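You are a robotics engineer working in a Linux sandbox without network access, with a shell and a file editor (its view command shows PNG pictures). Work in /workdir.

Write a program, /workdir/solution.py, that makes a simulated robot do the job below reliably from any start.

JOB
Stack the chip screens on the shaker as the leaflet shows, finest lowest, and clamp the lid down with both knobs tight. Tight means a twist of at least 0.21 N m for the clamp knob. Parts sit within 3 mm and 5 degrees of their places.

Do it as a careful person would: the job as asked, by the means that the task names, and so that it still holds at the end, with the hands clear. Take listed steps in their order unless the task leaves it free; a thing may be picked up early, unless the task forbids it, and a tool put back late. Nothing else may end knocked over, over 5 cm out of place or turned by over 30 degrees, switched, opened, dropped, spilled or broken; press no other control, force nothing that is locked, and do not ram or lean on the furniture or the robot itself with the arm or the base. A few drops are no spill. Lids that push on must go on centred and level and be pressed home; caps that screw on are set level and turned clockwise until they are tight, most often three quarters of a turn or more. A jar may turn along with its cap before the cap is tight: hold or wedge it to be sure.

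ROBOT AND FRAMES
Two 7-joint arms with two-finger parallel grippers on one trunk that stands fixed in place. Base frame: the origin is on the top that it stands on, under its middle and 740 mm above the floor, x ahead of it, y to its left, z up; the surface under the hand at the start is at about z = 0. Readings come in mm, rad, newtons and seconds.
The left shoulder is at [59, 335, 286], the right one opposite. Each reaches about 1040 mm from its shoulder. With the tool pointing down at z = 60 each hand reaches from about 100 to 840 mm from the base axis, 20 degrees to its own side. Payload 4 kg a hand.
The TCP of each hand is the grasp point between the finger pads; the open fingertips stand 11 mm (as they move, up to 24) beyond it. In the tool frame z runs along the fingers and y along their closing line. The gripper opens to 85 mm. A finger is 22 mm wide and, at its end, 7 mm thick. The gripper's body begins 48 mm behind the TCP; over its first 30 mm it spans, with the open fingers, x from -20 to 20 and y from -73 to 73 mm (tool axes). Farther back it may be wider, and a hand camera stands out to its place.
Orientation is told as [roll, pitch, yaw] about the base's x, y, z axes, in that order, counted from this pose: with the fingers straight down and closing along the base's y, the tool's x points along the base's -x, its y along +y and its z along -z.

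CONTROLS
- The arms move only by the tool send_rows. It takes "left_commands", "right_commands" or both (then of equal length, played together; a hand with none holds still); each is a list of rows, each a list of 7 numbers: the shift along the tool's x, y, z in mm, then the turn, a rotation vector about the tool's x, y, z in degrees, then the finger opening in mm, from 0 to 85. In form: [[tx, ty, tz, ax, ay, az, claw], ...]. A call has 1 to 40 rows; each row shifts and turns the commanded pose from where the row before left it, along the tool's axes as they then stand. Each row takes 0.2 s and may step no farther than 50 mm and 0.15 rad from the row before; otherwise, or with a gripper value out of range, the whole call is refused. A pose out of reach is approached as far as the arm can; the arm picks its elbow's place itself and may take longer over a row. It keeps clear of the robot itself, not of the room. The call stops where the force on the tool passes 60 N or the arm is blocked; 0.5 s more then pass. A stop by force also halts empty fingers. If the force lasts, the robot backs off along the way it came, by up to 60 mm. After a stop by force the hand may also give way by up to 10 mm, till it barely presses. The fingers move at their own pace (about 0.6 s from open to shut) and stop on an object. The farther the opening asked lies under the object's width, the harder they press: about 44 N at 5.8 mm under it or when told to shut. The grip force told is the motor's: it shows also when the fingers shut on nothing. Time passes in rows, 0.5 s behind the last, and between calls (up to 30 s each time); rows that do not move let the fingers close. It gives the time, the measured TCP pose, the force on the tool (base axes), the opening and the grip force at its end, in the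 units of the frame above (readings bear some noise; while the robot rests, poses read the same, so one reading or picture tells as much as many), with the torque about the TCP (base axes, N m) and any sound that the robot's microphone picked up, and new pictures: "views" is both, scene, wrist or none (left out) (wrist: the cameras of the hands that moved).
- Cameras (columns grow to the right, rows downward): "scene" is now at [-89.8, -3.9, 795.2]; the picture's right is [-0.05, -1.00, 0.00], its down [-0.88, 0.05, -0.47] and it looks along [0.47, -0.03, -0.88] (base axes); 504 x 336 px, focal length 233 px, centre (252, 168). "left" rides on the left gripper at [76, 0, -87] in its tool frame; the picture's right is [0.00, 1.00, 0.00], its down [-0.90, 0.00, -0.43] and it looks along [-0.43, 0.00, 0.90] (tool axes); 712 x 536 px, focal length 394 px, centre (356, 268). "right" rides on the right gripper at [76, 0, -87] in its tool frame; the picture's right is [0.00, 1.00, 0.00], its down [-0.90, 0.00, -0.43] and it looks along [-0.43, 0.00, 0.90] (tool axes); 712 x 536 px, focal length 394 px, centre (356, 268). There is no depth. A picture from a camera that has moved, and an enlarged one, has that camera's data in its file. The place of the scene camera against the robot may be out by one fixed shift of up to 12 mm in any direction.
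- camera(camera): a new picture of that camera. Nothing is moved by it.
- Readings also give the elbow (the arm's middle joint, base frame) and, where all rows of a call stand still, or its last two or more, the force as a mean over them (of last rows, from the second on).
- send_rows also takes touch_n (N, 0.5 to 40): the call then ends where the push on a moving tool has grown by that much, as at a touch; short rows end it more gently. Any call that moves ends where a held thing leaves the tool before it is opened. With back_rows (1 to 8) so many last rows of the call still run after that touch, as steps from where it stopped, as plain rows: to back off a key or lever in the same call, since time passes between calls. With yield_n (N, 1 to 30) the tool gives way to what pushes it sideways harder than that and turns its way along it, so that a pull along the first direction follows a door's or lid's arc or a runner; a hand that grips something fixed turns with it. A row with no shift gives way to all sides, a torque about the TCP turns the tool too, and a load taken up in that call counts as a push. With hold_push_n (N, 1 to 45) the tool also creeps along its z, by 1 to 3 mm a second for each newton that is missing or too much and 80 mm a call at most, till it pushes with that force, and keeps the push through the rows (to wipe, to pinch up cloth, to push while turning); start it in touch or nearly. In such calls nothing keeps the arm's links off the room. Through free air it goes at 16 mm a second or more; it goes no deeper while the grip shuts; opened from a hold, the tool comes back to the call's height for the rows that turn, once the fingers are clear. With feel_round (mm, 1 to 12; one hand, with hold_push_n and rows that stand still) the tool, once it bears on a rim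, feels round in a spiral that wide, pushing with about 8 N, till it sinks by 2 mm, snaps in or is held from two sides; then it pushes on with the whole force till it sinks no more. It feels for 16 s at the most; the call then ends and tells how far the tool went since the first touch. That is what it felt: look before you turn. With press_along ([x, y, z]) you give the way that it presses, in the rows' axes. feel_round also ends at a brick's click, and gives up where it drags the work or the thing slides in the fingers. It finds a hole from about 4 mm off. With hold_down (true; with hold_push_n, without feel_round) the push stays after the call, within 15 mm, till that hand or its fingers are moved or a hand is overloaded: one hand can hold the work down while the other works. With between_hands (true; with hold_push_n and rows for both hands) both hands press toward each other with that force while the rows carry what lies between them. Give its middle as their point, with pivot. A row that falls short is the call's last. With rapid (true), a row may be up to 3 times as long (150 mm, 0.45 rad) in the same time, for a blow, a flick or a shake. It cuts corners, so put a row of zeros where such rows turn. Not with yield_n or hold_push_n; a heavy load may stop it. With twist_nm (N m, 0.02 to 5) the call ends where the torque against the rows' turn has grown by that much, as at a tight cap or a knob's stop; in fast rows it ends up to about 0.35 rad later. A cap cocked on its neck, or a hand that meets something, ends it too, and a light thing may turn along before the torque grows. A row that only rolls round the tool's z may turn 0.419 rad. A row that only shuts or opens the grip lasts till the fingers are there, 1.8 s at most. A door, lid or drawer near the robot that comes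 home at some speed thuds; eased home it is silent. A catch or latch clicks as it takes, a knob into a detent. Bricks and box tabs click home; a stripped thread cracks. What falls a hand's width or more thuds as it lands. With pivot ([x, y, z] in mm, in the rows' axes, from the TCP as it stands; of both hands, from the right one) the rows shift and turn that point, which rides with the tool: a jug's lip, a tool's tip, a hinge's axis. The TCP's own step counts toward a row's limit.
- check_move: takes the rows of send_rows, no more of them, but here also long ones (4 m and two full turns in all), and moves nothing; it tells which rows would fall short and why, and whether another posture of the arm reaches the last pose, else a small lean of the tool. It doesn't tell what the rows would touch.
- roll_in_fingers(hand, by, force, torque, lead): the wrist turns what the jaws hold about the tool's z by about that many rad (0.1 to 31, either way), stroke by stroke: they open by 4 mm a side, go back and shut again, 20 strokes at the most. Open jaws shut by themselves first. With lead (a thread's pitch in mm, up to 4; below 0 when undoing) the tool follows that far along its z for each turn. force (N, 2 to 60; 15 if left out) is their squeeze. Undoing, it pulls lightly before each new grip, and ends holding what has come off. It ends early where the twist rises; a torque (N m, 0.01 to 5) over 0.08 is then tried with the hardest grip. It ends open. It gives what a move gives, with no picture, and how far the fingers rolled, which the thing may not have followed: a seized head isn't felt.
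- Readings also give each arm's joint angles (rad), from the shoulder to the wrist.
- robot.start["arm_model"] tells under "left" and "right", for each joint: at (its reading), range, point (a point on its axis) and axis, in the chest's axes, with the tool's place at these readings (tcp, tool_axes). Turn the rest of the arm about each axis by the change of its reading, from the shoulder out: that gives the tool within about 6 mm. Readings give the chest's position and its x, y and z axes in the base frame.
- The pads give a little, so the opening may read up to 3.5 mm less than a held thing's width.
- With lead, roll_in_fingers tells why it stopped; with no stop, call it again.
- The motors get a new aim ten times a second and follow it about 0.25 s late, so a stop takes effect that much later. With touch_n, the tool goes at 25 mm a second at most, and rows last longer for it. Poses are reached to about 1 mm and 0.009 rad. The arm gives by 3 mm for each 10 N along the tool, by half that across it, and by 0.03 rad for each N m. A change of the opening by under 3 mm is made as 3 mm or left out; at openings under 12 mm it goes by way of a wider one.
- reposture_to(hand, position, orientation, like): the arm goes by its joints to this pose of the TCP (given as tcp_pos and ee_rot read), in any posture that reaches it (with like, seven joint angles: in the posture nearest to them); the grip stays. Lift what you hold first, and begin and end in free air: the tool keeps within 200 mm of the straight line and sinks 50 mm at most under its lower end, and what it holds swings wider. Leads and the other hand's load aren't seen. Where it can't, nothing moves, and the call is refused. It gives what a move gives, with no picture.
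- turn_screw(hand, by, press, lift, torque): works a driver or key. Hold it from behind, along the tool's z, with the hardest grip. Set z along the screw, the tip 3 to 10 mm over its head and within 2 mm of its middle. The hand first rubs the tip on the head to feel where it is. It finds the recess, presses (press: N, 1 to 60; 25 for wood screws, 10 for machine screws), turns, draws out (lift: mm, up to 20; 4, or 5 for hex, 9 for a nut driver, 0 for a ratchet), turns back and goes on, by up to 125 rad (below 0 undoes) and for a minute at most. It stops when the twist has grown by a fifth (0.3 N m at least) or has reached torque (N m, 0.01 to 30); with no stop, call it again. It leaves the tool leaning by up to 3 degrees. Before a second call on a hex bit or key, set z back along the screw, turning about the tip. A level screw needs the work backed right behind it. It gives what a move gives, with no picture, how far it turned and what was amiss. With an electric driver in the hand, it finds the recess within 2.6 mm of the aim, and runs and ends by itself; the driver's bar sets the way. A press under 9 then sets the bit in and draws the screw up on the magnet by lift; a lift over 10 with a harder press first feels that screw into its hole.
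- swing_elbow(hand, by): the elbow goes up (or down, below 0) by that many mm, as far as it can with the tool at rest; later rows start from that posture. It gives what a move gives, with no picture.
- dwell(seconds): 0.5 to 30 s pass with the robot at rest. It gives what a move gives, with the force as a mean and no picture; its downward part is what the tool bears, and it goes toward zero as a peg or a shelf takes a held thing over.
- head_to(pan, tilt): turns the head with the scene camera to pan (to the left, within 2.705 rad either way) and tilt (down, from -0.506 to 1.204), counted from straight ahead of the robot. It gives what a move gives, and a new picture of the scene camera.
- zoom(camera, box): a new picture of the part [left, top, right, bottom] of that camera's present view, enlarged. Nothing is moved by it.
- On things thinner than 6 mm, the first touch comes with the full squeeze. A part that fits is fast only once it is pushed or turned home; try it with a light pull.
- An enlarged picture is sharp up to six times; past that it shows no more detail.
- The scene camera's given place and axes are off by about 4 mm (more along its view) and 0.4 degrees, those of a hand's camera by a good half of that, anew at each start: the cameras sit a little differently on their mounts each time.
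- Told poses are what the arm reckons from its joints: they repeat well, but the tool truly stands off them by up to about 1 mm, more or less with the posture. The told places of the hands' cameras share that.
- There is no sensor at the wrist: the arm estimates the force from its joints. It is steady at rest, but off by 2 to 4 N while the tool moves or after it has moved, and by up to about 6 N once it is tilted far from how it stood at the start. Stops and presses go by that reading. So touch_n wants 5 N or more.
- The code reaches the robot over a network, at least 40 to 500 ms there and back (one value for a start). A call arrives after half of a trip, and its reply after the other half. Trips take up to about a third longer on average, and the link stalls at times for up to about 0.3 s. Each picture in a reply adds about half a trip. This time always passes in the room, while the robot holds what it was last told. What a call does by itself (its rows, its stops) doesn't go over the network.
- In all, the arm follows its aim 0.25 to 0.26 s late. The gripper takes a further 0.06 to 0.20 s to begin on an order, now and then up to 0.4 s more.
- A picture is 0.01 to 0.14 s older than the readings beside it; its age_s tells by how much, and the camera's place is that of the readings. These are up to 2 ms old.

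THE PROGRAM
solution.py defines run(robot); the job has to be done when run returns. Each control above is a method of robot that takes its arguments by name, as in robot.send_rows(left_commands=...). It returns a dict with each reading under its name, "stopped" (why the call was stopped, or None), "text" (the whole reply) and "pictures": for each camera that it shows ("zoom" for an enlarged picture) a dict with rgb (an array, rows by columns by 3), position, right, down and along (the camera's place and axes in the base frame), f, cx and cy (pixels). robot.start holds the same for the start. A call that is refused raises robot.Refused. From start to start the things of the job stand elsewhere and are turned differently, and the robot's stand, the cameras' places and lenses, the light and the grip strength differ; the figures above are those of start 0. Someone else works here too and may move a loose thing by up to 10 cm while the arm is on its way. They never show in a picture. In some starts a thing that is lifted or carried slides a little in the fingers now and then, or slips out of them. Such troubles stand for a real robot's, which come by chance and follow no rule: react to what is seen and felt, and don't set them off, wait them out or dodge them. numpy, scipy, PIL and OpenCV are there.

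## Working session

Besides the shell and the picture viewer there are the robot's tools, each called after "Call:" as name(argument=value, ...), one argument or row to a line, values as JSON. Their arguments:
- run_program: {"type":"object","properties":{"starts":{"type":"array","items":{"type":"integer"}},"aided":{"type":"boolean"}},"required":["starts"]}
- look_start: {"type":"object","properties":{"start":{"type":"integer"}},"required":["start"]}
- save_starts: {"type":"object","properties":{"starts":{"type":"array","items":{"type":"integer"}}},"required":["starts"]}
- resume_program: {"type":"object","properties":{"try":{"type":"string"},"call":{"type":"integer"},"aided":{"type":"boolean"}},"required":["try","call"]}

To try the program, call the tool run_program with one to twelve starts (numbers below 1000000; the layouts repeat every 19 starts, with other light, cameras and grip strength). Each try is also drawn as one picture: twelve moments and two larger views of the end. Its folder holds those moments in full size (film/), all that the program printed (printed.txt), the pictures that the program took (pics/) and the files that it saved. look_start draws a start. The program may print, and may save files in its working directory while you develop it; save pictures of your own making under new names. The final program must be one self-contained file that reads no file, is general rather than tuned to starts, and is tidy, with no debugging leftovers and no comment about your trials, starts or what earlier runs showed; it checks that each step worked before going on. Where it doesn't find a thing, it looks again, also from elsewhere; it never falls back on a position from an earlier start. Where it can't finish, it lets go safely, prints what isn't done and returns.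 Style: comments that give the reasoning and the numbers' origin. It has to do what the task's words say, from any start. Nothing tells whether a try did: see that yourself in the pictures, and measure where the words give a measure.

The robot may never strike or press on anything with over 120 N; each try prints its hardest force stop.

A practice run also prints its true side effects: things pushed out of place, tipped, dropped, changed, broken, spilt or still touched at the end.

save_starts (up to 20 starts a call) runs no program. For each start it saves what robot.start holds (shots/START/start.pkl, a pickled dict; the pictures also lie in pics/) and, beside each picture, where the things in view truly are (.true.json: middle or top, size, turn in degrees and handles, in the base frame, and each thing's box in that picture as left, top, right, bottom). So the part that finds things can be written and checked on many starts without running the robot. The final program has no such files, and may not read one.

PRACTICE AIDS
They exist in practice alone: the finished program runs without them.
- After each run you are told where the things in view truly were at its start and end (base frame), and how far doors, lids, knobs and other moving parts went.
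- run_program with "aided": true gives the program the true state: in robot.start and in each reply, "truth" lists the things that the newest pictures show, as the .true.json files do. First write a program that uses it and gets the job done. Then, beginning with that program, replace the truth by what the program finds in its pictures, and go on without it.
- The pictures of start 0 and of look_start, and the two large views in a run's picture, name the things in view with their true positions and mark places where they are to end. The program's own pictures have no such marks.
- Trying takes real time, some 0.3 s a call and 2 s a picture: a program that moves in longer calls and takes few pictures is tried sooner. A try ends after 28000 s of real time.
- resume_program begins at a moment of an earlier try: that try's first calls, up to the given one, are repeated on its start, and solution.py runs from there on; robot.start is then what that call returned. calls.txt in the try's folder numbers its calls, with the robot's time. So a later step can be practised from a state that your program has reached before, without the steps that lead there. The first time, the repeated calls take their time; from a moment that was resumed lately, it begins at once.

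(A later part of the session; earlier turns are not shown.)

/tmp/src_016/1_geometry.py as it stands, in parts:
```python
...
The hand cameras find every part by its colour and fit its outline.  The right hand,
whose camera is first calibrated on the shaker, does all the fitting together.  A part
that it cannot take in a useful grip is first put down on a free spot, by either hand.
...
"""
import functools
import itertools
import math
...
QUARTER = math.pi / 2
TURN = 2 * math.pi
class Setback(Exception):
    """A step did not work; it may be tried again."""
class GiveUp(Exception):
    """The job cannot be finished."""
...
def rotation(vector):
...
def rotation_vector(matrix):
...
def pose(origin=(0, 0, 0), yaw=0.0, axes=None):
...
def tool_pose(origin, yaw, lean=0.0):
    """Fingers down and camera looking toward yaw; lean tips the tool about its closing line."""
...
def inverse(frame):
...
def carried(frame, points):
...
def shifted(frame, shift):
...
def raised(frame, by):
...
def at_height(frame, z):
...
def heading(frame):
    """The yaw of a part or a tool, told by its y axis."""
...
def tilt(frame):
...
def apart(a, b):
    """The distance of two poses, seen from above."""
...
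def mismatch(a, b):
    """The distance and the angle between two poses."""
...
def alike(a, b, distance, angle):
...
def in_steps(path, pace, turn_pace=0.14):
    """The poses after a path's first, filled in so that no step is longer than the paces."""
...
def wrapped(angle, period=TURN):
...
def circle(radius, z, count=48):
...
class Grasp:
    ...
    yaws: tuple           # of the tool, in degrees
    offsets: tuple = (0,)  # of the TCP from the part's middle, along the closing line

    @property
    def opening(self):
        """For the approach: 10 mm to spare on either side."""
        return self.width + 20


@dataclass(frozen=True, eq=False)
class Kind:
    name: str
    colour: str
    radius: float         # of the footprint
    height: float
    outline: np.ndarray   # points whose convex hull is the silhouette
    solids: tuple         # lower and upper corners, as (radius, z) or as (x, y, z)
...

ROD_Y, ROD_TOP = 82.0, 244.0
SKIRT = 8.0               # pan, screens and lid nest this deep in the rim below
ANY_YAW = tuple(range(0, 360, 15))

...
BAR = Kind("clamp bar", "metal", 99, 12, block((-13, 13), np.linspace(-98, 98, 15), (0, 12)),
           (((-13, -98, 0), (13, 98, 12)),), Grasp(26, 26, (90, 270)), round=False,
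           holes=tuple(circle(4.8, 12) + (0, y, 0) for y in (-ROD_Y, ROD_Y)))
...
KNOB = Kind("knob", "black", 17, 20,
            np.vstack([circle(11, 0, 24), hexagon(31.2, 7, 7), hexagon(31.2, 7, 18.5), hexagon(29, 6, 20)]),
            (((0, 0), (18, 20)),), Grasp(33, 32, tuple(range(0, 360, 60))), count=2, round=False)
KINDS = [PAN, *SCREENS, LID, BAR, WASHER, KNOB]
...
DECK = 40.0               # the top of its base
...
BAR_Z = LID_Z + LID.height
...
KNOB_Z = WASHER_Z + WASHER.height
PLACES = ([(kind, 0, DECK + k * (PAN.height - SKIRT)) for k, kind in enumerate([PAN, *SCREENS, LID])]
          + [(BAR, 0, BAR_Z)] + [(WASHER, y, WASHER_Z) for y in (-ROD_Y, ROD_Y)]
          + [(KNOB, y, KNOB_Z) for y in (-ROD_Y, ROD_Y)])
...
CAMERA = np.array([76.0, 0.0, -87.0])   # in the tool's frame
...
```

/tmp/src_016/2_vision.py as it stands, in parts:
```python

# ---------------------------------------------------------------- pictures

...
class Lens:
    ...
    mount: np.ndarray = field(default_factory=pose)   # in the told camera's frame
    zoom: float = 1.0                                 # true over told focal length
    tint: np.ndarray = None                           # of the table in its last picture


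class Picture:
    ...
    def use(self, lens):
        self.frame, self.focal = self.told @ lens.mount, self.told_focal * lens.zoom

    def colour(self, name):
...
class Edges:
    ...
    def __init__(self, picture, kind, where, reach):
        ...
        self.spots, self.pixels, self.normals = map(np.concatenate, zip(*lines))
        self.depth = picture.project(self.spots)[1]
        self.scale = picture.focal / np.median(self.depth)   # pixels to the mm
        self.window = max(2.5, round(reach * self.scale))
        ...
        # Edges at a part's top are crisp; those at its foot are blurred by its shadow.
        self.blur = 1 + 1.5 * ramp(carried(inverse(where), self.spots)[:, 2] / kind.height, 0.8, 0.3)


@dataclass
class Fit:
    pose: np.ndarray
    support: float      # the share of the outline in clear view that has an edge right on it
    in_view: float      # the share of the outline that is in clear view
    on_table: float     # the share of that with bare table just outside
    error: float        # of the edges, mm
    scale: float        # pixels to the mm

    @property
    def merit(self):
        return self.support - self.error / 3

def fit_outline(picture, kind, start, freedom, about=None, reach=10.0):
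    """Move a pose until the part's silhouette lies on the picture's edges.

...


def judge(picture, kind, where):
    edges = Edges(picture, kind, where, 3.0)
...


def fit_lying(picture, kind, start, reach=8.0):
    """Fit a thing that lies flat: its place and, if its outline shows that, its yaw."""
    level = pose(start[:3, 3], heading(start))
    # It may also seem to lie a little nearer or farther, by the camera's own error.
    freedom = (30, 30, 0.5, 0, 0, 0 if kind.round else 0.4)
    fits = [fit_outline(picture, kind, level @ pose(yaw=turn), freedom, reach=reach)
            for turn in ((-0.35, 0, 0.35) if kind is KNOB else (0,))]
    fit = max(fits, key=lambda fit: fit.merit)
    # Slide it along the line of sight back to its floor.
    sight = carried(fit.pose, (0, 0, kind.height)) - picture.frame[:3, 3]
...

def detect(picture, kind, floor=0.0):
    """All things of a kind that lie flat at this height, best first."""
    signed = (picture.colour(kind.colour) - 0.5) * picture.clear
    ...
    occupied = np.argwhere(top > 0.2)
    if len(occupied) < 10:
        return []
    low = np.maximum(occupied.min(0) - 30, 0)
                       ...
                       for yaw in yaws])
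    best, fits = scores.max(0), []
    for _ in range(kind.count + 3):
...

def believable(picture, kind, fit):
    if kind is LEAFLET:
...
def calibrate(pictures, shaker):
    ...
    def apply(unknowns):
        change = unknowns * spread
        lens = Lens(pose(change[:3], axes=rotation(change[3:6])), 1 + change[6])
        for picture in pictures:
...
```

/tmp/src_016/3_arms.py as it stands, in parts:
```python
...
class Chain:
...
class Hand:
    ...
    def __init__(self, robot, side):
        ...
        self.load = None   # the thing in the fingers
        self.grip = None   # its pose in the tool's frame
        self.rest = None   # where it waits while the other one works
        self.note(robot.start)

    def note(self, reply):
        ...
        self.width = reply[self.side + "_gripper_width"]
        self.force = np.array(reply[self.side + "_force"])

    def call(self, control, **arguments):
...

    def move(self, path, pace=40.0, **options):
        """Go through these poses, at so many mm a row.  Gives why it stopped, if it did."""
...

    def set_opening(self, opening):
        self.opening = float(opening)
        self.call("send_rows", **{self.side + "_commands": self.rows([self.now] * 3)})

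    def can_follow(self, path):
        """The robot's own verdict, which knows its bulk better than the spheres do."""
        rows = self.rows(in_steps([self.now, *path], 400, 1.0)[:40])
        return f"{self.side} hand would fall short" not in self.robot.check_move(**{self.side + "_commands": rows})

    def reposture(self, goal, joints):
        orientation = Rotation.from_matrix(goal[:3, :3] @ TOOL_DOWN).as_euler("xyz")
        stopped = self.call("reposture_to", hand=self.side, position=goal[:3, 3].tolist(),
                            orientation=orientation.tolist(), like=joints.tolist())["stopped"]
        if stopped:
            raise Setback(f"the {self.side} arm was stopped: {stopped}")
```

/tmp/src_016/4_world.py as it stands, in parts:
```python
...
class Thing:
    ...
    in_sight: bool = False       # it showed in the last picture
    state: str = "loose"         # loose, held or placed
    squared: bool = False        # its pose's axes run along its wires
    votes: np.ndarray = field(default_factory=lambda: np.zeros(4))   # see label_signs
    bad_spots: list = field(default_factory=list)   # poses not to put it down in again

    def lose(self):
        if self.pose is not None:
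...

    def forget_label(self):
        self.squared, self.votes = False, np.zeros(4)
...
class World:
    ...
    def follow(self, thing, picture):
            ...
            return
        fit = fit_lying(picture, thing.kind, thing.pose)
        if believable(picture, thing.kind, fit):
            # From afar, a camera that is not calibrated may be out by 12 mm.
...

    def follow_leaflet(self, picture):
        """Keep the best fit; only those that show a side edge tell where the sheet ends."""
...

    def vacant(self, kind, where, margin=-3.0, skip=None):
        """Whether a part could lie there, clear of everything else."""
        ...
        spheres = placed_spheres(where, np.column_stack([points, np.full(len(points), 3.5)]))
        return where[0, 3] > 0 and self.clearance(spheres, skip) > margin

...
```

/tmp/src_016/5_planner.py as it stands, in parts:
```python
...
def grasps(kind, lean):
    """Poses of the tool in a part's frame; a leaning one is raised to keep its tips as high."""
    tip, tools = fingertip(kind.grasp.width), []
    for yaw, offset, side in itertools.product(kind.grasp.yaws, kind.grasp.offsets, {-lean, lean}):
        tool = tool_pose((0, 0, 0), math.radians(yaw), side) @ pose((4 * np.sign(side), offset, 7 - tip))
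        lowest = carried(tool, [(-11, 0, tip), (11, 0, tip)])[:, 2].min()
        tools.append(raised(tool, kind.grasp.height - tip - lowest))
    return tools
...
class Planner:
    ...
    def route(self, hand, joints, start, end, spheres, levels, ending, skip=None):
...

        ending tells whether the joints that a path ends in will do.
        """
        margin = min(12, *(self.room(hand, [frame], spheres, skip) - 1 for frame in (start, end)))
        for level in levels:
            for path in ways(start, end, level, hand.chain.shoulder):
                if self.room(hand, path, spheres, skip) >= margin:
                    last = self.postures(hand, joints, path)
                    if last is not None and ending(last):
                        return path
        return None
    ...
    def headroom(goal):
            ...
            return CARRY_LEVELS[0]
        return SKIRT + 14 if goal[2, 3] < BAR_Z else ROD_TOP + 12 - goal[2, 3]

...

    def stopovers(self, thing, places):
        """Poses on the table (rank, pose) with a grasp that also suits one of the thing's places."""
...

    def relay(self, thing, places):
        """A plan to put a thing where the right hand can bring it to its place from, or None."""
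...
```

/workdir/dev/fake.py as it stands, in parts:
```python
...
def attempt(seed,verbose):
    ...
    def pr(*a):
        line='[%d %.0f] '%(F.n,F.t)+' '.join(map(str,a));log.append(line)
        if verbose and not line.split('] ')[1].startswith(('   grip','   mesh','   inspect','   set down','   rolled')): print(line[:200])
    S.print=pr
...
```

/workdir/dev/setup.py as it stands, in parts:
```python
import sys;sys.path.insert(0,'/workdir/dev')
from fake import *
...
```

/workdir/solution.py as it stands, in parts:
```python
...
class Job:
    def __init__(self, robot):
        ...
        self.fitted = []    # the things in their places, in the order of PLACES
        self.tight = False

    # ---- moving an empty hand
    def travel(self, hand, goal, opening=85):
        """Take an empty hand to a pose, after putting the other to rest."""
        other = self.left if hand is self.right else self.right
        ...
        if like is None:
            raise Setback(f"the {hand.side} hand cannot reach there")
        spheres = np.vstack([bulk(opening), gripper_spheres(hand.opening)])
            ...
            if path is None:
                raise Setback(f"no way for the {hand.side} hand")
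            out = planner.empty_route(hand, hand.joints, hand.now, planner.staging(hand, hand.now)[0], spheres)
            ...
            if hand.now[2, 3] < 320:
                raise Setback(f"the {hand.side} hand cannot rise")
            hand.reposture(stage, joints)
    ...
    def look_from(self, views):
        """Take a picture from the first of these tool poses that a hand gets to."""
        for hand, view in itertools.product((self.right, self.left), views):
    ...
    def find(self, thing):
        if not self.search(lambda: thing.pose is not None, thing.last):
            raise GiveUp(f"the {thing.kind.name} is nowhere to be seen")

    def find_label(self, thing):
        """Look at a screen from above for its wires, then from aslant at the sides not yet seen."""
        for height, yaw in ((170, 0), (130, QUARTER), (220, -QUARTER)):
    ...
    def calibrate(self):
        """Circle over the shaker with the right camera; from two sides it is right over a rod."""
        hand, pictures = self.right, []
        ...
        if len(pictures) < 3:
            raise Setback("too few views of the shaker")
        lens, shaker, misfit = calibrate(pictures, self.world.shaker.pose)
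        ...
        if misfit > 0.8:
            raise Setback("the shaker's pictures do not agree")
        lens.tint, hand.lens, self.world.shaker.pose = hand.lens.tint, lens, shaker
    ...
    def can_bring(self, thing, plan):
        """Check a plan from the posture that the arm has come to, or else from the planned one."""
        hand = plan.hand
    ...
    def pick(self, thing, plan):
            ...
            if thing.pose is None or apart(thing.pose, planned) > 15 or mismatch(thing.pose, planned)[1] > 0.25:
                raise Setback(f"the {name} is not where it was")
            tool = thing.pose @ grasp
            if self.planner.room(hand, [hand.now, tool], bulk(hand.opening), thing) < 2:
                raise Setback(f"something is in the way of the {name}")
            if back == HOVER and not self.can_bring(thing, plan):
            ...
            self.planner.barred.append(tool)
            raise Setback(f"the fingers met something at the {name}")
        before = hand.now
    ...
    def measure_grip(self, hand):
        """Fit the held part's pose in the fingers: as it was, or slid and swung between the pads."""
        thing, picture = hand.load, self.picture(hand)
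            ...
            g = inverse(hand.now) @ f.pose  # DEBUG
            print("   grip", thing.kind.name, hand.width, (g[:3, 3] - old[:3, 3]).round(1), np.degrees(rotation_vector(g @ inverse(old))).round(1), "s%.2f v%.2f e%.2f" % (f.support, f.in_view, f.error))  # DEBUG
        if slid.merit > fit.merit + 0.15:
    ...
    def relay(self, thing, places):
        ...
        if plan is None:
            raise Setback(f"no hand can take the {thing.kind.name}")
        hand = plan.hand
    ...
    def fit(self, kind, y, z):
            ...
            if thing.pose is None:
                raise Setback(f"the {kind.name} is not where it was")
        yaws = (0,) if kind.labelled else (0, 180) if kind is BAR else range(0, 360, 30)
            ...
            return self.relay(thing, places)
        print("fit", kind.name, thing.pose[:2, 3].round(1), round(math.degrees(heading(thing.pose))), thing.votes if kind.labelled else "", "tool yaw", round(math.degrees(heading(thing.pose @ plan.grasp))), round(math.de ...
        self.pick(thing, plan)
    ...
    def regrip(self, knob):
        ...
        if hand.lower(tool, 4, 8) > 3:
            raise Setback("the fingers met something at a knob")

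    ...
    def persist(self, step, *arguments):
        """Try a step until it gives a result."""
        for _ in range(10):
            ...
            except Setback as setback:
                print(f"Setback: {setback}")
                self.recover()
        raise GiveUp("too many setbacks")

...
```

View /tmp/leaf.png

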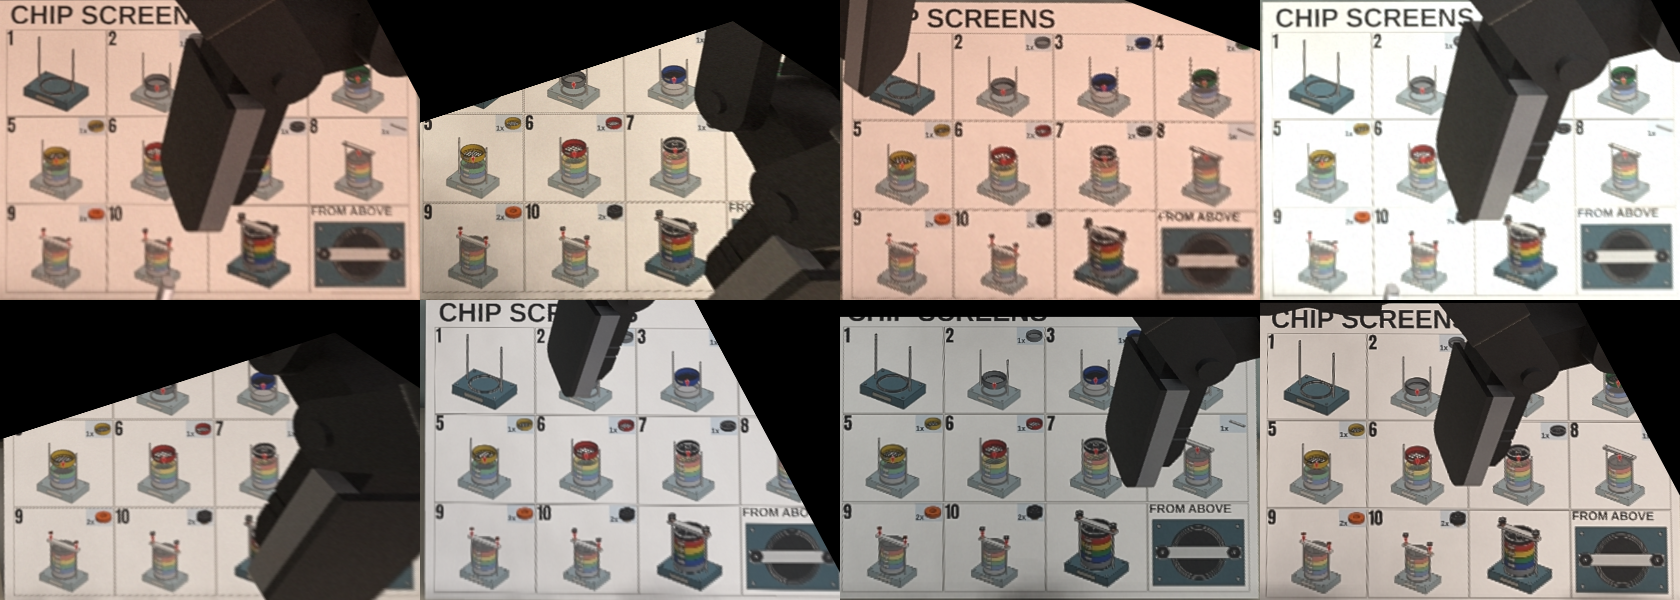

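```bash
cd /workdir && cat > /tmp/e1.py <<'E'
import sys;sys.path.insert(0,'/workdir/dev')
from ed import *
G,V,A,W,P='1_geometry.py','2_vision.py','3_arms.py','4_world.py','5_planner.py'
# ---- geometry
sub(G,"""    offsets: tuple = (0,)  # of the TCP from the part's middle, along the closing line
""","""    offsets: tuple = (0,)  # of the TCP from the part's middle, along the closing line
    slides: tuple = (0,)   # across the closing line; these serve only in tight corners
""")
sub(G,"Grasp(26, 26, (90, 270)), round=False,","Grasp(26, 26, (90, 270), slides=(0, -55, 55)), round=False,")
# ---- vision
sub(V,"""    zoom: float = 1.0                                 # true over told focal length
""","""    zoom: float = 1.0                                 # true over told focal length
    doubt: float = 3.0                                # how far its place may be out, mm
""")
sub(V,"""        self.frame, self.focal = self.told @ lens.mount, self.told_focal * lens.zoom
""","""        self.frame, self.focal, self.doubt = self.told @ lens.mount, self.told_focal * lens.zoom, lens.doubt
""")
sub(V,"1 + change[6])","1 + change[6], doubt=0.5)")
sub(V,"""        self.depth = picture.project(self.spots)[1]
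""","""        self.picture, self.depth = picture, picture.project(self.spots)[1]
""")
sub(V,"""0.8, 0.3)


@dataclass
class Fit""","""0.8, 0.3)

    def equations(self, about):
        \"\"\"A row for each edge found: how it moves along its normal with a small shift and turn
        of the part about a frame (6 numbers), its offset, its blur and the window's width.\"\"\"
        outward = np.sum(self.normals * (self.pixels - self.picture.centre), 1)
        pull = np.column_stack([self.normals * self.picture.focal, -outward]) / self.depth[:, None]
        pull = pull @ self.picture.frame[:3, :3].T @ about[:3, :3]
        turning = np.cross(carried(inverse(about), self.spots), pull)
        return np.column_stack([pull, turning, self.offsets, self.blur, np.full(len(pull), self.window)])[self.found]


@dataclass
class Fit""")
between(V,"def fit_outline(","def judge(",'''def fit_outline(pictures, kind, start, freedom, about=None, reach=10.0):
    """Move a pose until the part's silhouette lies on the pictures' edges.

    freedom: how far the pose may be off along and about the axes of the frame `about`
    (the part's own if None).  reach: how far off the outline may lie at first, mm.
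    Of several pictures the second best judges the result: one may be hidden, or agree by chance.
    """
    about = start if about is None else about
    freedom, change, now = np.array(freedom, float), np.zeros(6), start
    for share in (1, 0.8, 0.6, 0.4, 0.25, 0.15, 0, 0):
        rows = np.vstack([Edges(picture, kind, now, share * reach).equations(about @ pose(change[:3]))
                          for picture in pictures])
        if len(rows) < 8:
            break
        slopes, (offsets, blur, window), step = rows[:, :6] * freedom, rows[:, 6:].T, np.zeros(6)
        for tolerance in np.outer((1, 0.5, 0.25, 0.2), window):
            # Neighbouring edges err alike, so some 10 of them count as one of 0.3 pixels.
            weighted = slopes.T / (blur * (1 + ((offsets - slopes @ step) / tolerance) ** 2)) ** 2
            step = np.linalg.solve(weighted @ slopes + np.eye(6),
                                   weighted @ offsets - change / np.maximum(freedom, 1e-9))
        change = change + step * freedom
        now = about @ pose(change[:3], axes=rotation(change[3:])) @ inverse(about) @ start
    fits = [judge(picture, kind, now) for picture in pictures]
    return sorted(fits, key=lambda fit: fit.support * min(fit.in_view, 0.6))[-2:][0]


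def best_fit(pictures, kind, start, freedom, about=None, reach=10.0):
    """As fit_outline, but a knob's six corners are tried in three positions."""
    return max((fit_outline(pictures, kind, start @ pose(yaw=turn), freedom, about, reach)
                for turn in ((-0.35, 0, 0.35) if kind is KNOB else (0,))), key=lambda fit: fit.merit)


''')
between(V,"    level = pose(start[:3, 3], heading(start))","    # Slide it along",'''    # It may also seem to lie a little nearer or farther, by the camera's own error.
    freedom = (30, 30, picture.doubt, 0, 0, 0 if kind.round else 0.4)
    fit = best_fit([picture], kind, pose(start[:3, 3], heading(start)), freedom, reach=reach)
''')
sub(V,'''def detect(picture, kind, floor=0.0):
    """All things of a kind that lie flat at this height, best first."""''','''def rough_poses(picture, kind, floor, least):
    """Level poses at this height where a thing's stencil scores at least so much, of 1."""''')
sub(V,"""    if len(occupied) < 10:
        return []""","""    if len(occupied) < 10:
        return""")
between(V,"    best, fits = scores.max(0), []","def believable(",'''    best = scores.max(0)
    for _ in range(kind.count + 3):
        row, column = np.unravel_index(best.argmax(), best.shape)
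        if best[row, column] < least:
            return
        cv2.circle(best, (int(column), int(row)), int(min(kind.radius, 60) / CELL), -1, -1)
        place = MAP_ORIGIN + CELL * (low + (row, column))
        yield pose((*place, floor), yaws[scores[:, row, column].argmax()])


def detect(picture, kind):
    """All things of a kind that lie flat on the table, best first."""
    fits = []
    for guess in rough_poses(picture, kind, 0, 0.38):
        fit = fit_lying(picture, kind, guess)
        if believable(picture, kind, fit) and all(apart(fit.pose, other.pose) > 15 for other in fits):
            fits.append(fit)
    return sorted(fits, key=lambda fit: -fit.support * fit.in_view)


def attitudes(kind):
    """Turns of a fallen part: none, or leaning on something; a small one may also tip over."""
    tilts = {0.25: 4, **({QUARTER: 12} if kind.count > 1 else {}), **({math.pi: 1} if kind is KNOB else {})}
    return [np.eye(3)] + [rotation(axis) for angle, count in tilts.items() for axis in circle(angle, 0, count)]


def fit_fallen(pictures, kind, guesses, possible):
    """The pose of a part that may lie on anything and any way up, or None."""
    def agreement(guess):
        inside = carried(guess, kind.outline * (0.95, 0.95, 1))
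        return sum(picture.on(picture.colour(kind.colour), inside).mean() for picture in pictures)

    chosen, fits, middle = [], [], pose((0, 0, kind.height / 2))
    for guess in sorted(filter(possible, guesses), key=agreement, reverse=True):
        if len(chosen) < 4 and all(mismatch(guess, other)[0] > 15 for other in chosen):
            chosen.append(guess)
    for guess, axes in itertools.product(chosen, attitudes(kind)):
        start = guess @ middle @ pose(axes=axes) @ inverse(middle)
        freedom = (20, 20, 20, 0.25, 0.25, 0 if kind.round else 0.25)
        fit = best_fit(pictures, kind, start, freedom, start @ middle, 12)
        if fit.support > 0.6 and fit.in_view > 0.45 and possible(fit.pose):
            fits.append(fit)
    # Other things being equal, it is more likely to stand upright.
    return max(fits, key=lambda fit: fit.merit - 0.05 * min(tilt(fit.pose), 1)).pose if fits else None


''')
# ---- arms
sub(A,"""        self.grip = None   # its pose in the tool's frame
""","""        self.grip = None   # its pose in the tool's frame
        self.taken = None  # that pose when it was taken
""")
sub(A,"""        self.force = np.array(reply[self.side + "_force"])
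""","""        self.force = np.array(reply[self.side + "_force"])  # DEBUG
""")
between(A,"    def move(self","    def go(",'''    def send(self, rows, **options):
        return self.call("send_rows", **{self.side + "_commands": rows}, **options)

    def move(self, path, pace=40.0, **options):
        """Go through these poses, at so many mm a row.  Gives why it stopped, if it did."""
        while True:
            poses = in_steps([self.now, *path], pace)
            now, path = poses[:39], poses[39:]
            # A still row at the end lets the arm come to rest before it is read.
            stopped = self.send(self.rows(now + now[-1:]), **options)["stopped"]
            if stopped or not path:
                return stopped

''')
between(A,"    def set_opening(","    def can_follow(",'''    def set_opening(self, opening):
        self.opening = float(opening)
        self.send(self.rows([self.now] * 3))

    def screw(self, angle):
        """Turn clockwise along a rod's thread.  Gives the twist against that, read at rest.

        The rod holds the hand in place, so the pose is left as it is rather than corrected.
        """
        half = [0, 0, PITCH * angle / TURN / 2, 0, 0, math.degrees(angle) / 2, self.opening]
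        reply = self.send([half] * 2 + [[0] * 6 + [self.opening]] * 2)
        if reply["stopped"]:
            raise Setback(f"the {self.side} hand was stopped: {reply['stopped']}")
        return reply[self.side + "_torque"][2]

    def spin(self, turns):
        """Run a knob along its thread with a light grip.  Gives the turns made, and why it stopped."""
        reply = self.call("roll_in_fingers", hand=self.side, by=turns * TURN, force=15, torque=0.3,
                          lead=math.copysign(PITCH, turns))
        self.opening = self.width
        return reply["fingers rolled"] / TURN, reply["stopped"]

''')
sub(G,"ROD_Y, ROD_TOP = 82.0, 244.0\n","ROD_Y, ROD_TOP = 82.0, 244.0\nPITCH = 1.25              # of the M8 rods\n")
# ---- world
sub(W,"""    state: str = "loose"         # loose, held or placed
""","""    state: str = "loose"         # loose, held or placed
    upset: bool = False          # it may lie on something else, or any way up
""")
between(W,"    def lose(self):","    def forget_label",'''    @property
    def askew(self):
        """Known not to lie flat on the table."""
        return self.pose is not None and (self.pose[2, 3] > 1 or tilt(self.pose) > 0.01)

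    def lose(self, upset=False):
        self.upset |= upset or self.askew
        if self.pose is not None:
            self.last = self.pose
        self.pose, self.scale, self.state = None, 0.0, "loose"
        self.forget_label()

''')
sub(W,"""        fit = fit_lying(picture, thing.kind, thing.pose)
        if believable""","""        if thing.askew:   # one picture can only confirm what several gave
            fit = fit_outline([picture], thing.kind, thing.pose, (3, 3, picture.doubt, 0.02, 0.02, 0.02), reach=5)
            thing.in_sight = fit.support > 0.45
            return
        fit = fit_lying(picture, thing.kind, thing.pose)
        if believable""")
sub(W,"""    def follow_leaflet(""",'''    def locate(self, thing, pictures, place):
        """Find an upset part in pictures from several sides: on the table, a thing, or its place."""
        kind = thing.kind
        floors = (0, 20, DECK, place[2, 3] - 14, place[2, 3] + 4)
        guesses = [guess for picture in pictures for floor in floors
                   for guess in rough_poses(picture, kind, floor, 0.25)]
        where = fit_fallen(pictures, kind, [place, *guesses], lambda guess: self.possible(thing, guess))
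        if where is None:
            return False
        if where[2, 3] < 5 and tilt(where) < 0.12 / (1 + kind.radius / 30):
            where = pose((*where[:2, 3], 0), heading(where))
        thing.forget_label()
        thing.pose, thing.scale = where, 0.0
        for picture in pictures if kind.labelled else ():
            thing.read_label(picture)
        return True

    def possible(self, thing, where):
        """A part may rest on others, but its upper half's core is not inside them, nor in the table."""
        core = thing.kind.outline * (0.7, 0.7, 0.5) + (0, 0, thing.kind.height / 2)
        spheres = placed_spheres(where, np.column_stack([core, np.full(len(core), 0.1)]))
        return carried(where, thing.kind.outline)[:, 2].min() > -5 and self.clearance(spheres, thing) > 0

    def neighbours(self, thing):
        """The loose parts within a finger's room of one, nearest first."""
        spheres = placed_spheres(thing.pose, np.pad(thing.kind.outline, ((0, 0), (0, 1))))
        gaps = {other: gap_to(other.kind.solids, other.pose, spheres) for other in self.things
                if other is not thing and other.state == "loose" and other.pose is not None}
        return sorted((other for other in gaps if gaps[other] < 60), key=gaps.get)

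    def follow_leaflet(''')
sub(W,"def vacant(self, kind, where, margin=-3.0, skip=None):","def vacant(self, kind, where):")
sub(W,"self.clearance(spheres, skip) > margin","self.clearance(spheres) > -3")
# ---- planner
between(P,"    tip, tools = fingertip","        lowest = carried",'''    grasp, tip, tools = kind.grasp, fingertip(kind.grasp.width), []
    slides = grasp.slides if lean else (0,)
    for yaw, offset, slide, side in itertools.product(grasp.yaws, grasp.offsets, slides, {-lean, lean}):
        tool = (pose(yaw=math.radians(yaw)) @ tool_pose((slide, 0, 0), 0, side)
                @ pose((4 * np.sign(side), offset, 7 - tip)))
''')
sub(P,"raised(tool, kind.grasp.height - tip - lowest)","raised(tool, grasp.height - tip - lowest)")
sub(P,'''        ending tells whether the joints that a path ends in will do.
        """
        margin = min(12, *(self.room(hand, [frame], spheres, skip) - 1 for frame in (start, end)))
        for level in levels:
            for path in ways(start, end, level, hand.chain.shoulder):
''','''        ending tells whether the joints that a path ends in will do.
        """
        margin = min(12, *(self.room(hand, [frame], spheres, skip) - 1 for frame in (start, end)))
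        for level in levels:
            paths = ways(start, end, level, hand.chain.shoulder)
            if skip is None:   # an empty hand may have to leave a corner the way that it came in
                paths = itertools.chain(paths, (path[::-1] for path in ways(end, start, level, hand.chain.shoulder)))
            for path in paths:
''')
sub(P,"return SKIRT + 14 if goal[2, 3] < BAR_Z else ROD_TOP + 12 - goal[2, 3]","return SKIRT + 14 if goal[2, 3] < BAR_Z - 15 else max(ROD_TOP + 12 - goal[2, 3], 0)")
between(P,"    def stopovers(","    def relay(",'''    def layings(self, thing):
        """For each free spot, best first, the poses that a thing may be put down in there."""
        for spot in self.free_spots(thing, thing.pose):
            goals = [pose(spot[:3, 3], heading(thing.pose) + turn) for turn in np.radians((0, 60, -60, 120, -120))]
            yield [goal for goal in goals if not any(alike(goal, bad, 50, 0.6) for bad in thing.bad_spots)]

    def way_down(self, hand):
        """A path for a held part to just over a free spot, or None."""
        thing = hand.load
        for goal in itertools.chain(*self.layings(thing)):
            if self.stance(hand, goal @ inverse(hand.grip), thing.kind.grasp.opening, 40, thing) is not None:
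                path = self.carry_route(hand, hand.joints, hand.now, thing, hand.grip, goal)
                if path and hand.can_follow(path[1:]):
                    return path
        return None

    def stopovers(self, thing, places):
        """Poses on the table (rank, pose) with a grasp that also suits one of the thing's places."""
        known, goals = {}, []
        useful = set().union(*(self.takes(self.right, thing, place, 0, 40, known) for _, place in places))
        for order, layings in enumerate(self.layings(thing)):
            for goal in layings:
                scores = self.takes(self.right, thing, goal, 0, HOVER, known)
                best = sorted(scores[number] for number in useful & set(scores))[-3:]
                if best and best[-1] > 2:
                    goals.append((np.mean(best) + len(best) - 2 * order, goal))
            if len(goals) > 25:
                break
        return goals

''')
E
python3 /tmp/e1.py && cat > src/6_job.py <<'E'


# ---------------------------------------------------------------- the job

ASKED = 0.21    # N m: the twist that the job calls tight
TIGHT = 0.36    # that and 2.5 times the 0.06 N m by which the wrist's estimate scatters
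STROKE = math.radians(150)   # 2.5 flats: a knob that has followed looks different afterwards
EMPTY = 1.2     # fingers that read less than this hold nothing
# The bar's holes leave 0.8 mm round the rods; a part that catches is tried so far to each side.
ASIDES = [(0, 0), (0, 0), *circle(0.8, 0, 4)[:, :2], *(circle(1.5, 0, 8)[1::2, :2])]


def in_place(kind, where, place):
    """Whether a part sits in its place, with a margin to the 3 mm and 5 degrees allowed."""
    rise = where[2, 3] - place[2, 3]
    turn = wrapped(heading(where) - heading(place), math.pi if kind is BAR else TURN)
    # A knob that is only set on its rod stands up to 11 mm high, and may lean a little.
    return (apart(where, place) < 2.5 and -4 < rise < (11 if kind is KNOB else 4)
            and tilt(where) < (0.12 if kind.count > 1 else 0.06)
            and (abs(turn) < 0.06 or not (kind.labelled or kind is BAR)))


class Job:
    def __init__(self, robot):
        self.robot, self.world = robot, World()
        self.left, self.right = self.hands = Hand(robot, "left"), Hand(robot, "right")
        self.planner = Planner(self.world, *self.hands)
        self.pictures = collections.deque(maxlen=16)   # the latest looks
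        self.fitted = []    # the things in their places, in the order of PLACES
        self.tight = False
        self.setbacks = 0

    def place(self, kind):
        """The next free place for a part of this kind."""
        y, z = next((y, z) for other, y, z in PLACES[len(self.fitted):] if other is kind)
        return self.world.shaker.pose @ pose((0, y, z))

    def places(self, kind):
        """That place (rank, pose) in each yaw that will do."""
        yaws = (0,) if kind.labelled else (0, 180) if kind is BAR else range(0, 360, 30)
        return [(0, self.place(kind) @ pose(yaw=math.radians(yaw))) for yaw in yaws]

    # ---- moving an empty hand

    def other(self, hand):
        return self.left if hand is self.right else self.right

    def travel(self, hand, goal, opening=85):
        """Take an empty hand to a pose, after putting the other to rest."""
        other, planner = self.other(hand), self.planner
        if goal is not hand.rest and mismatch(other.now, other.rest)[0] > 20:
            self.travel(other, other.rest)
        like = planner.posture(hand, goal)
        if like is None:
            raise Setback(f"the {hand.side} hand cannot reach there")
        spheres = np.vstack([bulk(opening), gripper_spheres(hand.opening)])
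        hand.opening = float(opening)
        path = planner.empty_route(hand, hand.joints, hand.now, goal, spheres, like)
        if path is None:
            # Straight moves would wind the arm up, so it goes by its joints, over everything.
            stage, joints = planner.staging(hand, goal, like[2])
            path = planner.empty_route(hand, joints, stage, goal, spheres)
            if path is None:
                raise Setback(f"no way for the {hand.side} hand")
            above = planner.staging(hand, hand.now)[0]
            out = planner.empty_route(hand, hand.joints, hand.now, above, spheres)
            hand.move(out[1:] if out else [at_height(hand.now, above[2, 3])])
            if hand.now[2, 3] < TRAVEL_LEVELS[-1] + 10:
                raise Setback(f"the {hand.side} hand cannot rise")
            hand.reposture(stage, joints)
        hand.go(*path[1:])

    def withdraw(self, hand):
        """Back the fingers out along themselves, then lift them."""
        hand.move([backed(hand.now, 30), raised(backed(hand.now, 30), 60)], 20)

    # ---- looking

    def picture(self, hand, data=None):
        picture = Picture(data or self.robot.camera(camera=hand.side)["pictures"][hand.side], hand.lens)
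        hand.lens.tint = picture.tint
        fingers = placed_spheres(hand.now, gripper_spheres(hand.width) + (0, 0, 0, 2))
        picture.hide(np.vstack([fingers, self.other(hand).spheres()]))
        return picture

    def look(self, hand, data=None):
        picture = self.picture(hand, data)
        self.world.take_in(picture)
        self.pictures.append(picture)
        return picture

    def can_view(self, hand, view, room):
        joints = self.planner.posture(hand, view)
        return joints is not None and abs(joints[6]) < 2.7 and self.planner.gap(hand, hand.spheres(joints)) > room

    def look_from(self, views):
        """Take a picture from the first of these tool poses that a hand gets to."""
        for hand, view in itertools.product((self.right, self.left), views):
            if self.can_view(hand, view, 20):
                try:
                    self.travel(hand, view)
                except Setback as setback:
                    print(f"Another view is needed: {setback}")
                    continue
                return self.look(hand)
        return None

    def look_at(self, point, heights, yaw):
        """Look down on a point from one of these heights over it, as near as can be toward a yaw."""
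        turns = np.radians((0, 45, -45, 90, -90, 135, -135, 180))
        return self.look_from([tool_pose(np.add(point, (0, 0, height)), yaw + turn) @ pose((short * height, 0, 0))
                               for height in heights for short in (0.1, 0.4) for turn in turns])

    def search(self, thing):
        """Look for a thing that lies flat: where it last was, then all over the table from four sides."""
        for height, yaw in ((260, 0), (320, QUARTER), (320, -QUARTER)):
            if thing.pose is None and thing.last is not None:
                self.look_at((*thing.last[:2, 3], 0), [height], yaw)
        for yaw, height, xs in ((-QUARTER, 380, [330]), (QUARTER, 380, [330]),
                                (0, 320, [170, 480]), (math.pi, 320, [170, 480])):
            done = []
            while thing.pose is None:
                # The table's known stretch grows with each picture; its least known part comes first.
                points = [(x, y, 0) for x in xs for y in np.arange(self.world.right + 130, self.world.left - 120, 20)
                          if all(math.dist((x, y, 0), other) > 240 for other in done)]
                if not points:
                    break
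                done.append(min(points, key=lambda point: self.world.seen_share(point)
                                + abs(point[1] - self.right.now[1, 3]) / 4000))
                self.look_at(done[-1], [height], yaw)

    def locate(self, thing, near):
        """Look for an upset part from three sides, first from afar, then from close by."""
        point, found = np.append(near[:2, 3], max(near[2, 3] - 130, 0)), False
        for heights in ((260, 330), (130, 200, 270)):
            pictures = [self.look_at(point, heights, yaw) for yaw in (-TURN / 3, 0, TURN / 3)]
            pictures = [picture for picture in pictures if picture is not None]
            if len(pictures) < 2 or not self.world.locate(thing, pictures, self.place(thing.kind)):
                break
            point, found = thing.pose[:3, 3], True
            print("   located", thing.kind.name, thing.pose[:3, 3].round(1), "tilt", round(math.degrees(tilt(thing.pose)), 1), "yaw", round(math.degrees(heading(thing.pose))), len(pictures))  # DEBUG
        return found and thing.pose is not None

    def find(self, thing):
        """Make sure that a thing's pose is known."""
        if not (thing.upset and self.locate(thing, thing.last if thing.pose is None else thing.pose)):
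            self.search(thing)
            if thing.pose is None and thing.kind in KINDS:
                # It may have rolled away, or lie on something: follow up patches of its colour.
                hints = self.world.hints(thing, self.pictures)
                any(self.locate(thing, hint) for hint in hints[:5])
            elif thing.upset:
                self.locate(thing, thing.pose)
        if thing.pose is None:
            raise GiveUp(f"the {thing.kind.name} is nowhere to be seen")
        thing.upset = False

    def find_label(self, thing):
        """Look at a screen from above for its wires, then from aslant at the sides not yet seen."""
        for height, yaw in ((170, 0), (130, QUARTER), (220, -QUARTER)):
            if thing.pose is not None and not thing.squared:
                self.look_at(thing.pose[:3, 3], [height, height + 130], yaw)
        cameras = []
        while thing.pose is not None and thing.squared and not thing.label_known and len(cameras) < 6:
            unseen = [thing.pose @ pose(yaw=quarter * QUARTER) for quarter in np.flatnonzero(thing.votes == 0)]
            views, level = [], pose(thing.pose[:3, 3], heading(thing.pose))
            for bearing, (back, height), aside in itertools.product(
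                    np.arange(16) * TURN / 16, ((200, 210), (250, 300), (150, 210), (290, 400)), (0, 0.4, -0.4)):
                camera = carried(level @ pose(yaw=bearing), (-back, 0, height))
                view = tool_pose(camera, heading(level) + bearing + aside) @ pose(-CAMERA)
                # With a lens a tenth shorter than the hand's, to be on the safe side.
                gain = sum(shows_label(side, camera, 350) for side in unseen)
                if gain and all(math.dist(camera, other) > 90 for other in cameras):
                    views.append((3 * gain - abs(aside) - mismatch(view, self.right.now)[1] / 2, view))
            picture = self.look_from([view for _, view in sorted(views, key=lambda view: -view[0])])
            if picture is None:
                return
            cameras.append(picture.frame[:3, 3])

    def calibrate(self):
        """Circle over the shaker with the right camera; from two sides it is right over a rod."""
        hand, world, pictures = self.right, self.world, []
        for height, yaw, back in ((300, -90, 0), (450, -45, 0), (300, 0, 0), (300, 90, 0), (300, 180, 0),
                                  (150, 0, 120)):
            view = (world.shaker.pose @ tool_pose((0, 0, height), math.radians(yaw))
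                    @ pose((back + ROD_Y - CAMERA[0], 0, 0)))
            if self.can_view(hand, view, 10):
                self.travel(hand, view)
                pictures.append(self.look(hand))
        if len(pictures) < 3:
            raise Setback("too few views of the shaker")
        lens, shaker, misfit = calibrate(pictures, world.shaker.pose)
        print("calibrated", lens.mount[:3, 3].round(2), (1000 * rotation_vector(lens.mount)).round(1), round(lens.zoom, 4), shaker[:2, 3].round(2), round(heading(shaker), 4), round(misfit, 2), len(pictures))  # DEBUG
        world.shaker.pose = shaker
        if misfit > 0.8:
            raise Setback("the shaker's pictures do not agree")
        lens.tint, hand.lens = hand.lens.tint, lens
        # All that was measured so far is to give way to what the better camera sees.
        for thing in world.things:
            thing.scale = 0.0
        world.leaflet_score = 0.0
        for picture in pictures:
            world.take_in(picture)
        return True

    # ---- handling a part

    @staticmethod
    def check_hold(hand):
        """The pads give, so the opening may read up to 3.5 mm less than the part's width."""
        thing = hand.load
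        thing.pose = hand.now @ hand.grip
        if hand.width < EMPTY or abs(hand.width - thing.kind.grasp.width) > 4.5:
            raise Setback(f"the grip on the {thing.kind.name} reads {hand.width} mm")

    def can_bring(self, thing, plan):
        """Check a plan from the posture that the arm has come to, or else from the planned one."""
        hand = plan.hand
        path = self.planner.whole_route(thing, plan, hand.joints)
        joints = self.planner.posture(hand, hand.now)
        if path is None and joints is not None and np.abs(joints - hand.joints).max() < 1.2:
            hand.reposture(hand.now, joints)
            path = self.planner.whole_route(thing, plan, hand.joints)
        return path is not None and hand.can_follow(path)

    def approach(self, thing, plan):
        """Bring the open fingers round a part.  Someone may move it, so it is looked at twice."""
        hand, name = plan.hand, thing.kind.name
        self.travel(hand, backed(plan.start @ plan.grasp, HOVER), thing.kind.grasp.opening)
        for back in (HOVER, 45):
            if back < HOVER:
                hand.go(backed(thing.pose @ plan.grasp, back))
            self.look(hand)
            if back == HOVER and not thing.in_sight:
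                thing.lose()
            if thing.pose is None or not alike(thing.pose, plan.start, 15, 0.25):
                raise Setback(f"the {name} is not where it was")
            tool = thing.pose @ plan.grasp
            if self.planner.room(hand, [hand.now, tool], bulk(hand.opening), thing) < 2:
                raise Setback(f"something is in the way of the {name}")
            if back == HOVER and not self.can_bring(thing, plan):
                raise Setback(f"the {hand.side} arm cannot take the {name} that way")
        hand.settle(backed(tool, 20))
        if hand.lower(tool, 4, 8) > 3:
            thing.upset = True
            raise Setback(f"the fingers met something at the {name}")

    def pick(self, thing, plan):
        hand = plan.hand
        try:
            self.approach(thing, plan)
        except Setback:
            if thing.pose is not None and apart(thing.pose, plan.start) < 15:
                self.planner.barred.append(plan.start @ plan.grasp)
            raise
        hand.load, thing.state = thing, "held"
        hand.grip = hand.taken = inverse(hand.now) @ thing.pose
        hand.set_opening(0)
        self.check_hold(hand)
        hand.go(raised(hand.now, CARRY_LEVELS[0]), pace=15)
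        self.measure_grip(hand)

    def measure_grip(self, hand):
        """Fit the held part's pose in the fingers: as it was, or slid and swung between the pads."""
        self.check_hold(hand)
        thing, picture = hand.load, self.picture(hand)
        pads = hand.now @ pose((0, 0, 17))
        fit = fit_outline([picture], thing.kind, thing.pose, (3, 3, picture.doubt, 0.015, 0.015, 0.05), pads, 5)
        swung = [pads @ pose(axes=rotation((0, swing, 0))) @ inverse(pads) @ thing.pose for swing in (0, -0.25, 0.25)]
        slid = max((fit_outline([picture], thing.kind, start, (10, 3, 10, 0.03, 0.3, 0.1), pads, 12)
                    for start in swung), key=lambda fit: fit.merit)
        for f in (fit, slid):  # DEBUG
            g = inverse(hand.now) @ f.pose  # DEBUG
            print("   grip", thing.kind.name, hand.side[0], hand.width, (g[:3, 3] - hand.grip[:3, 3]).round(1), np.degrees(rotation_vector(g @ inverse(hand.grip))).round(1), "s%.2f v%.2f e%.2f" % (f.support, f.in_view, f.error))  # DEBUG
        if slid.support > 0.7 and slid.merit > fit.merit + 0.15:
            fit = slid
        # What was known stands against a poor picture, and against the left camera's own error.
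        if fit.support < 0.5 or (hand is self.left and alike(fit.pose, thing.pose, 8, 0.1)):
            return
        turn = mesh_turn(picture, fit.pose) if thing.kind.labelled else None
        thing.pose = fit.pose @ pose(yaw=turn or 0)
        hand.grip = inverse(hand.now) @ thing.pose

    def carry(self, hand, goal):
        path = self.planner.carry_route(hand, hand.joints, hand.now, hand.load, hand.grip, goal)
        if path is None or not hand.can_follow(path[1:]):
            raise Setback(f"no way to carry the {hand.load.kind.name}")
        hand.go(*path[1:], pace=30)

    def set_down(self, hand, goal):
        """Lower the held part to its goal until it touches.  Gives how far above the goal that was."""
        thing, name, on_table = hand.load, hand.load.kind.name, goal[2, 3] < DECK / 2
        # A knob meets its thread some 7 mm early, and the left hand knows its grip to 4 mm only.
        play = 8 if on_table else 11 if thing.kind is KNOB else 2.5
        headroom = self.planner.headroom(goal)
        hand.settle(raised(goal @ inverse(hand.grip), headroom))
        height = 12 if on_table else headroom - 7
        for aside in ASIDES[:2] if on_table else ASIDES:
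            self.measure_grip(hand)
            tool = shifted(goal @ inverse(hand.grip), (*aside, 0))
            # On the table it does no harm if the fingertips touch first.
            room = self.planner.room(hand, [hand.now, raised(tool, 6 * on_table)], bulk(hand.width), thing)
            # A knob is to be turned about the tool's axis.
            if room < 0 or (thing.kind is KNOB and not on_table and not alike(hand.grip, hand.taken, 4, 0.06)):
                raise Setback(f"the {name} has moved too far in the fingers")
            hand.settle(raised(tool, height))
            early = hand.lower(raised(tool, -5), 1.5, 6) - 5
            print("   set down", name, np.round(aside, 1), round(early, 1), (hand.now[:2, 3] - tool[:2, 3]).round(1), hand.force)  # DEBUG
            self.check_hold(hand)
            if early < play:
                return early
            height = early + 4
            hand.go(raised(hand.now, 9))
        thing.bad_spots.append(goal)
        raise Setback(f"the {name} does not go down")

    def let_go(self, hand, state):
        thing, hand.load = hand.load, None
        thing.state, thing.scale = state, 0.0
        hand.set_opening(thing.kind.grasp.opening)
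        self.withdraw(hand)

    def put_down(self, hand):
        """Get rid of a part that cannot go on to its goal: on a free spot, or else right here."""
        thing, hand.grip = hand.load, hand.taken
        thing.pose = hand.now @ hand.grip
        try:
            if hand.width > EMPTY:
                hand.move([raised(hand.now, self.planner.headroom(thing.pose))], 10)
            path = self.planner.way_down(hand) if hand.width > EMPTY else None
            if path:
                hand.move(path[1:], 30)
            if hand.width > EMPTY:
                hand.move([raised(hand.now, -(hand.now @ hand.grip)[2, 3] - 3)], 3, touch_n=6)
        finally:
            thing.pose = hand.now @ hand.grip
            thing.lose(upset=True)
            self.let_go(hand, "loose")

    def inspect(self, thing, goal, aside=4.0):
        """A fitted part's pose as the right hand sees it from where it stands, or None."""
        picture = self.picture(self.right)
        fit = best_fit([picture], thing.kind, goal, (aside, aside, 6, 0.03, 0.03, 0 if thing.kind.round else 0.3),
                       reach=5)
        turn = mesh_turn(picture, fit.pose) if thing.kind.labelled else None
        print("   inspect", thing.kind.name, (fit.pose[:3, 3] - goal[:3, 3]).round(1), np.degrees(rotation_vector(fit.pose @ pose(yaw=turn or 0) @ inverse(goal))).round(1), "s%.2f v%.2f e%.2f" % (fit.support, fit.in_view, fit.error))  # DEBUG
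        return fit.pose @ pose(yaw=turn or 0) if fit.support > 0.45 else None

    # ---- stacking

    def relay(self, thing):
        """Put a part where the right hand can take it from above; if it is hemmed in, a neighbour."""
        for part in (thing, *self.world.neighbours(thing)):
            part.bad_spots.append(part.pose)
            plan = self.planner.relay(part, self.places(part.kind))
            if plan is not None:
                break
        else:
            # Have a closer look, and give all grasps and spots another chance.
            thing.upset, thing.bad_spots, self.planner.barred = True, [], []
            raise Setback(f"no hand can take the {thing.kind.name}")
        print("   relay", part.kind.name, plan.hand.side, round(math.pi - tilt(plan.grasp), 2), part.pose[:2, 3].round(), plan.goal[:2, 3].round())  # DEBUG
        self.pick(part, plan)
        self.carry(plan.hand, plan.goal)
        self.set_down(plan.hand, plan.goal)
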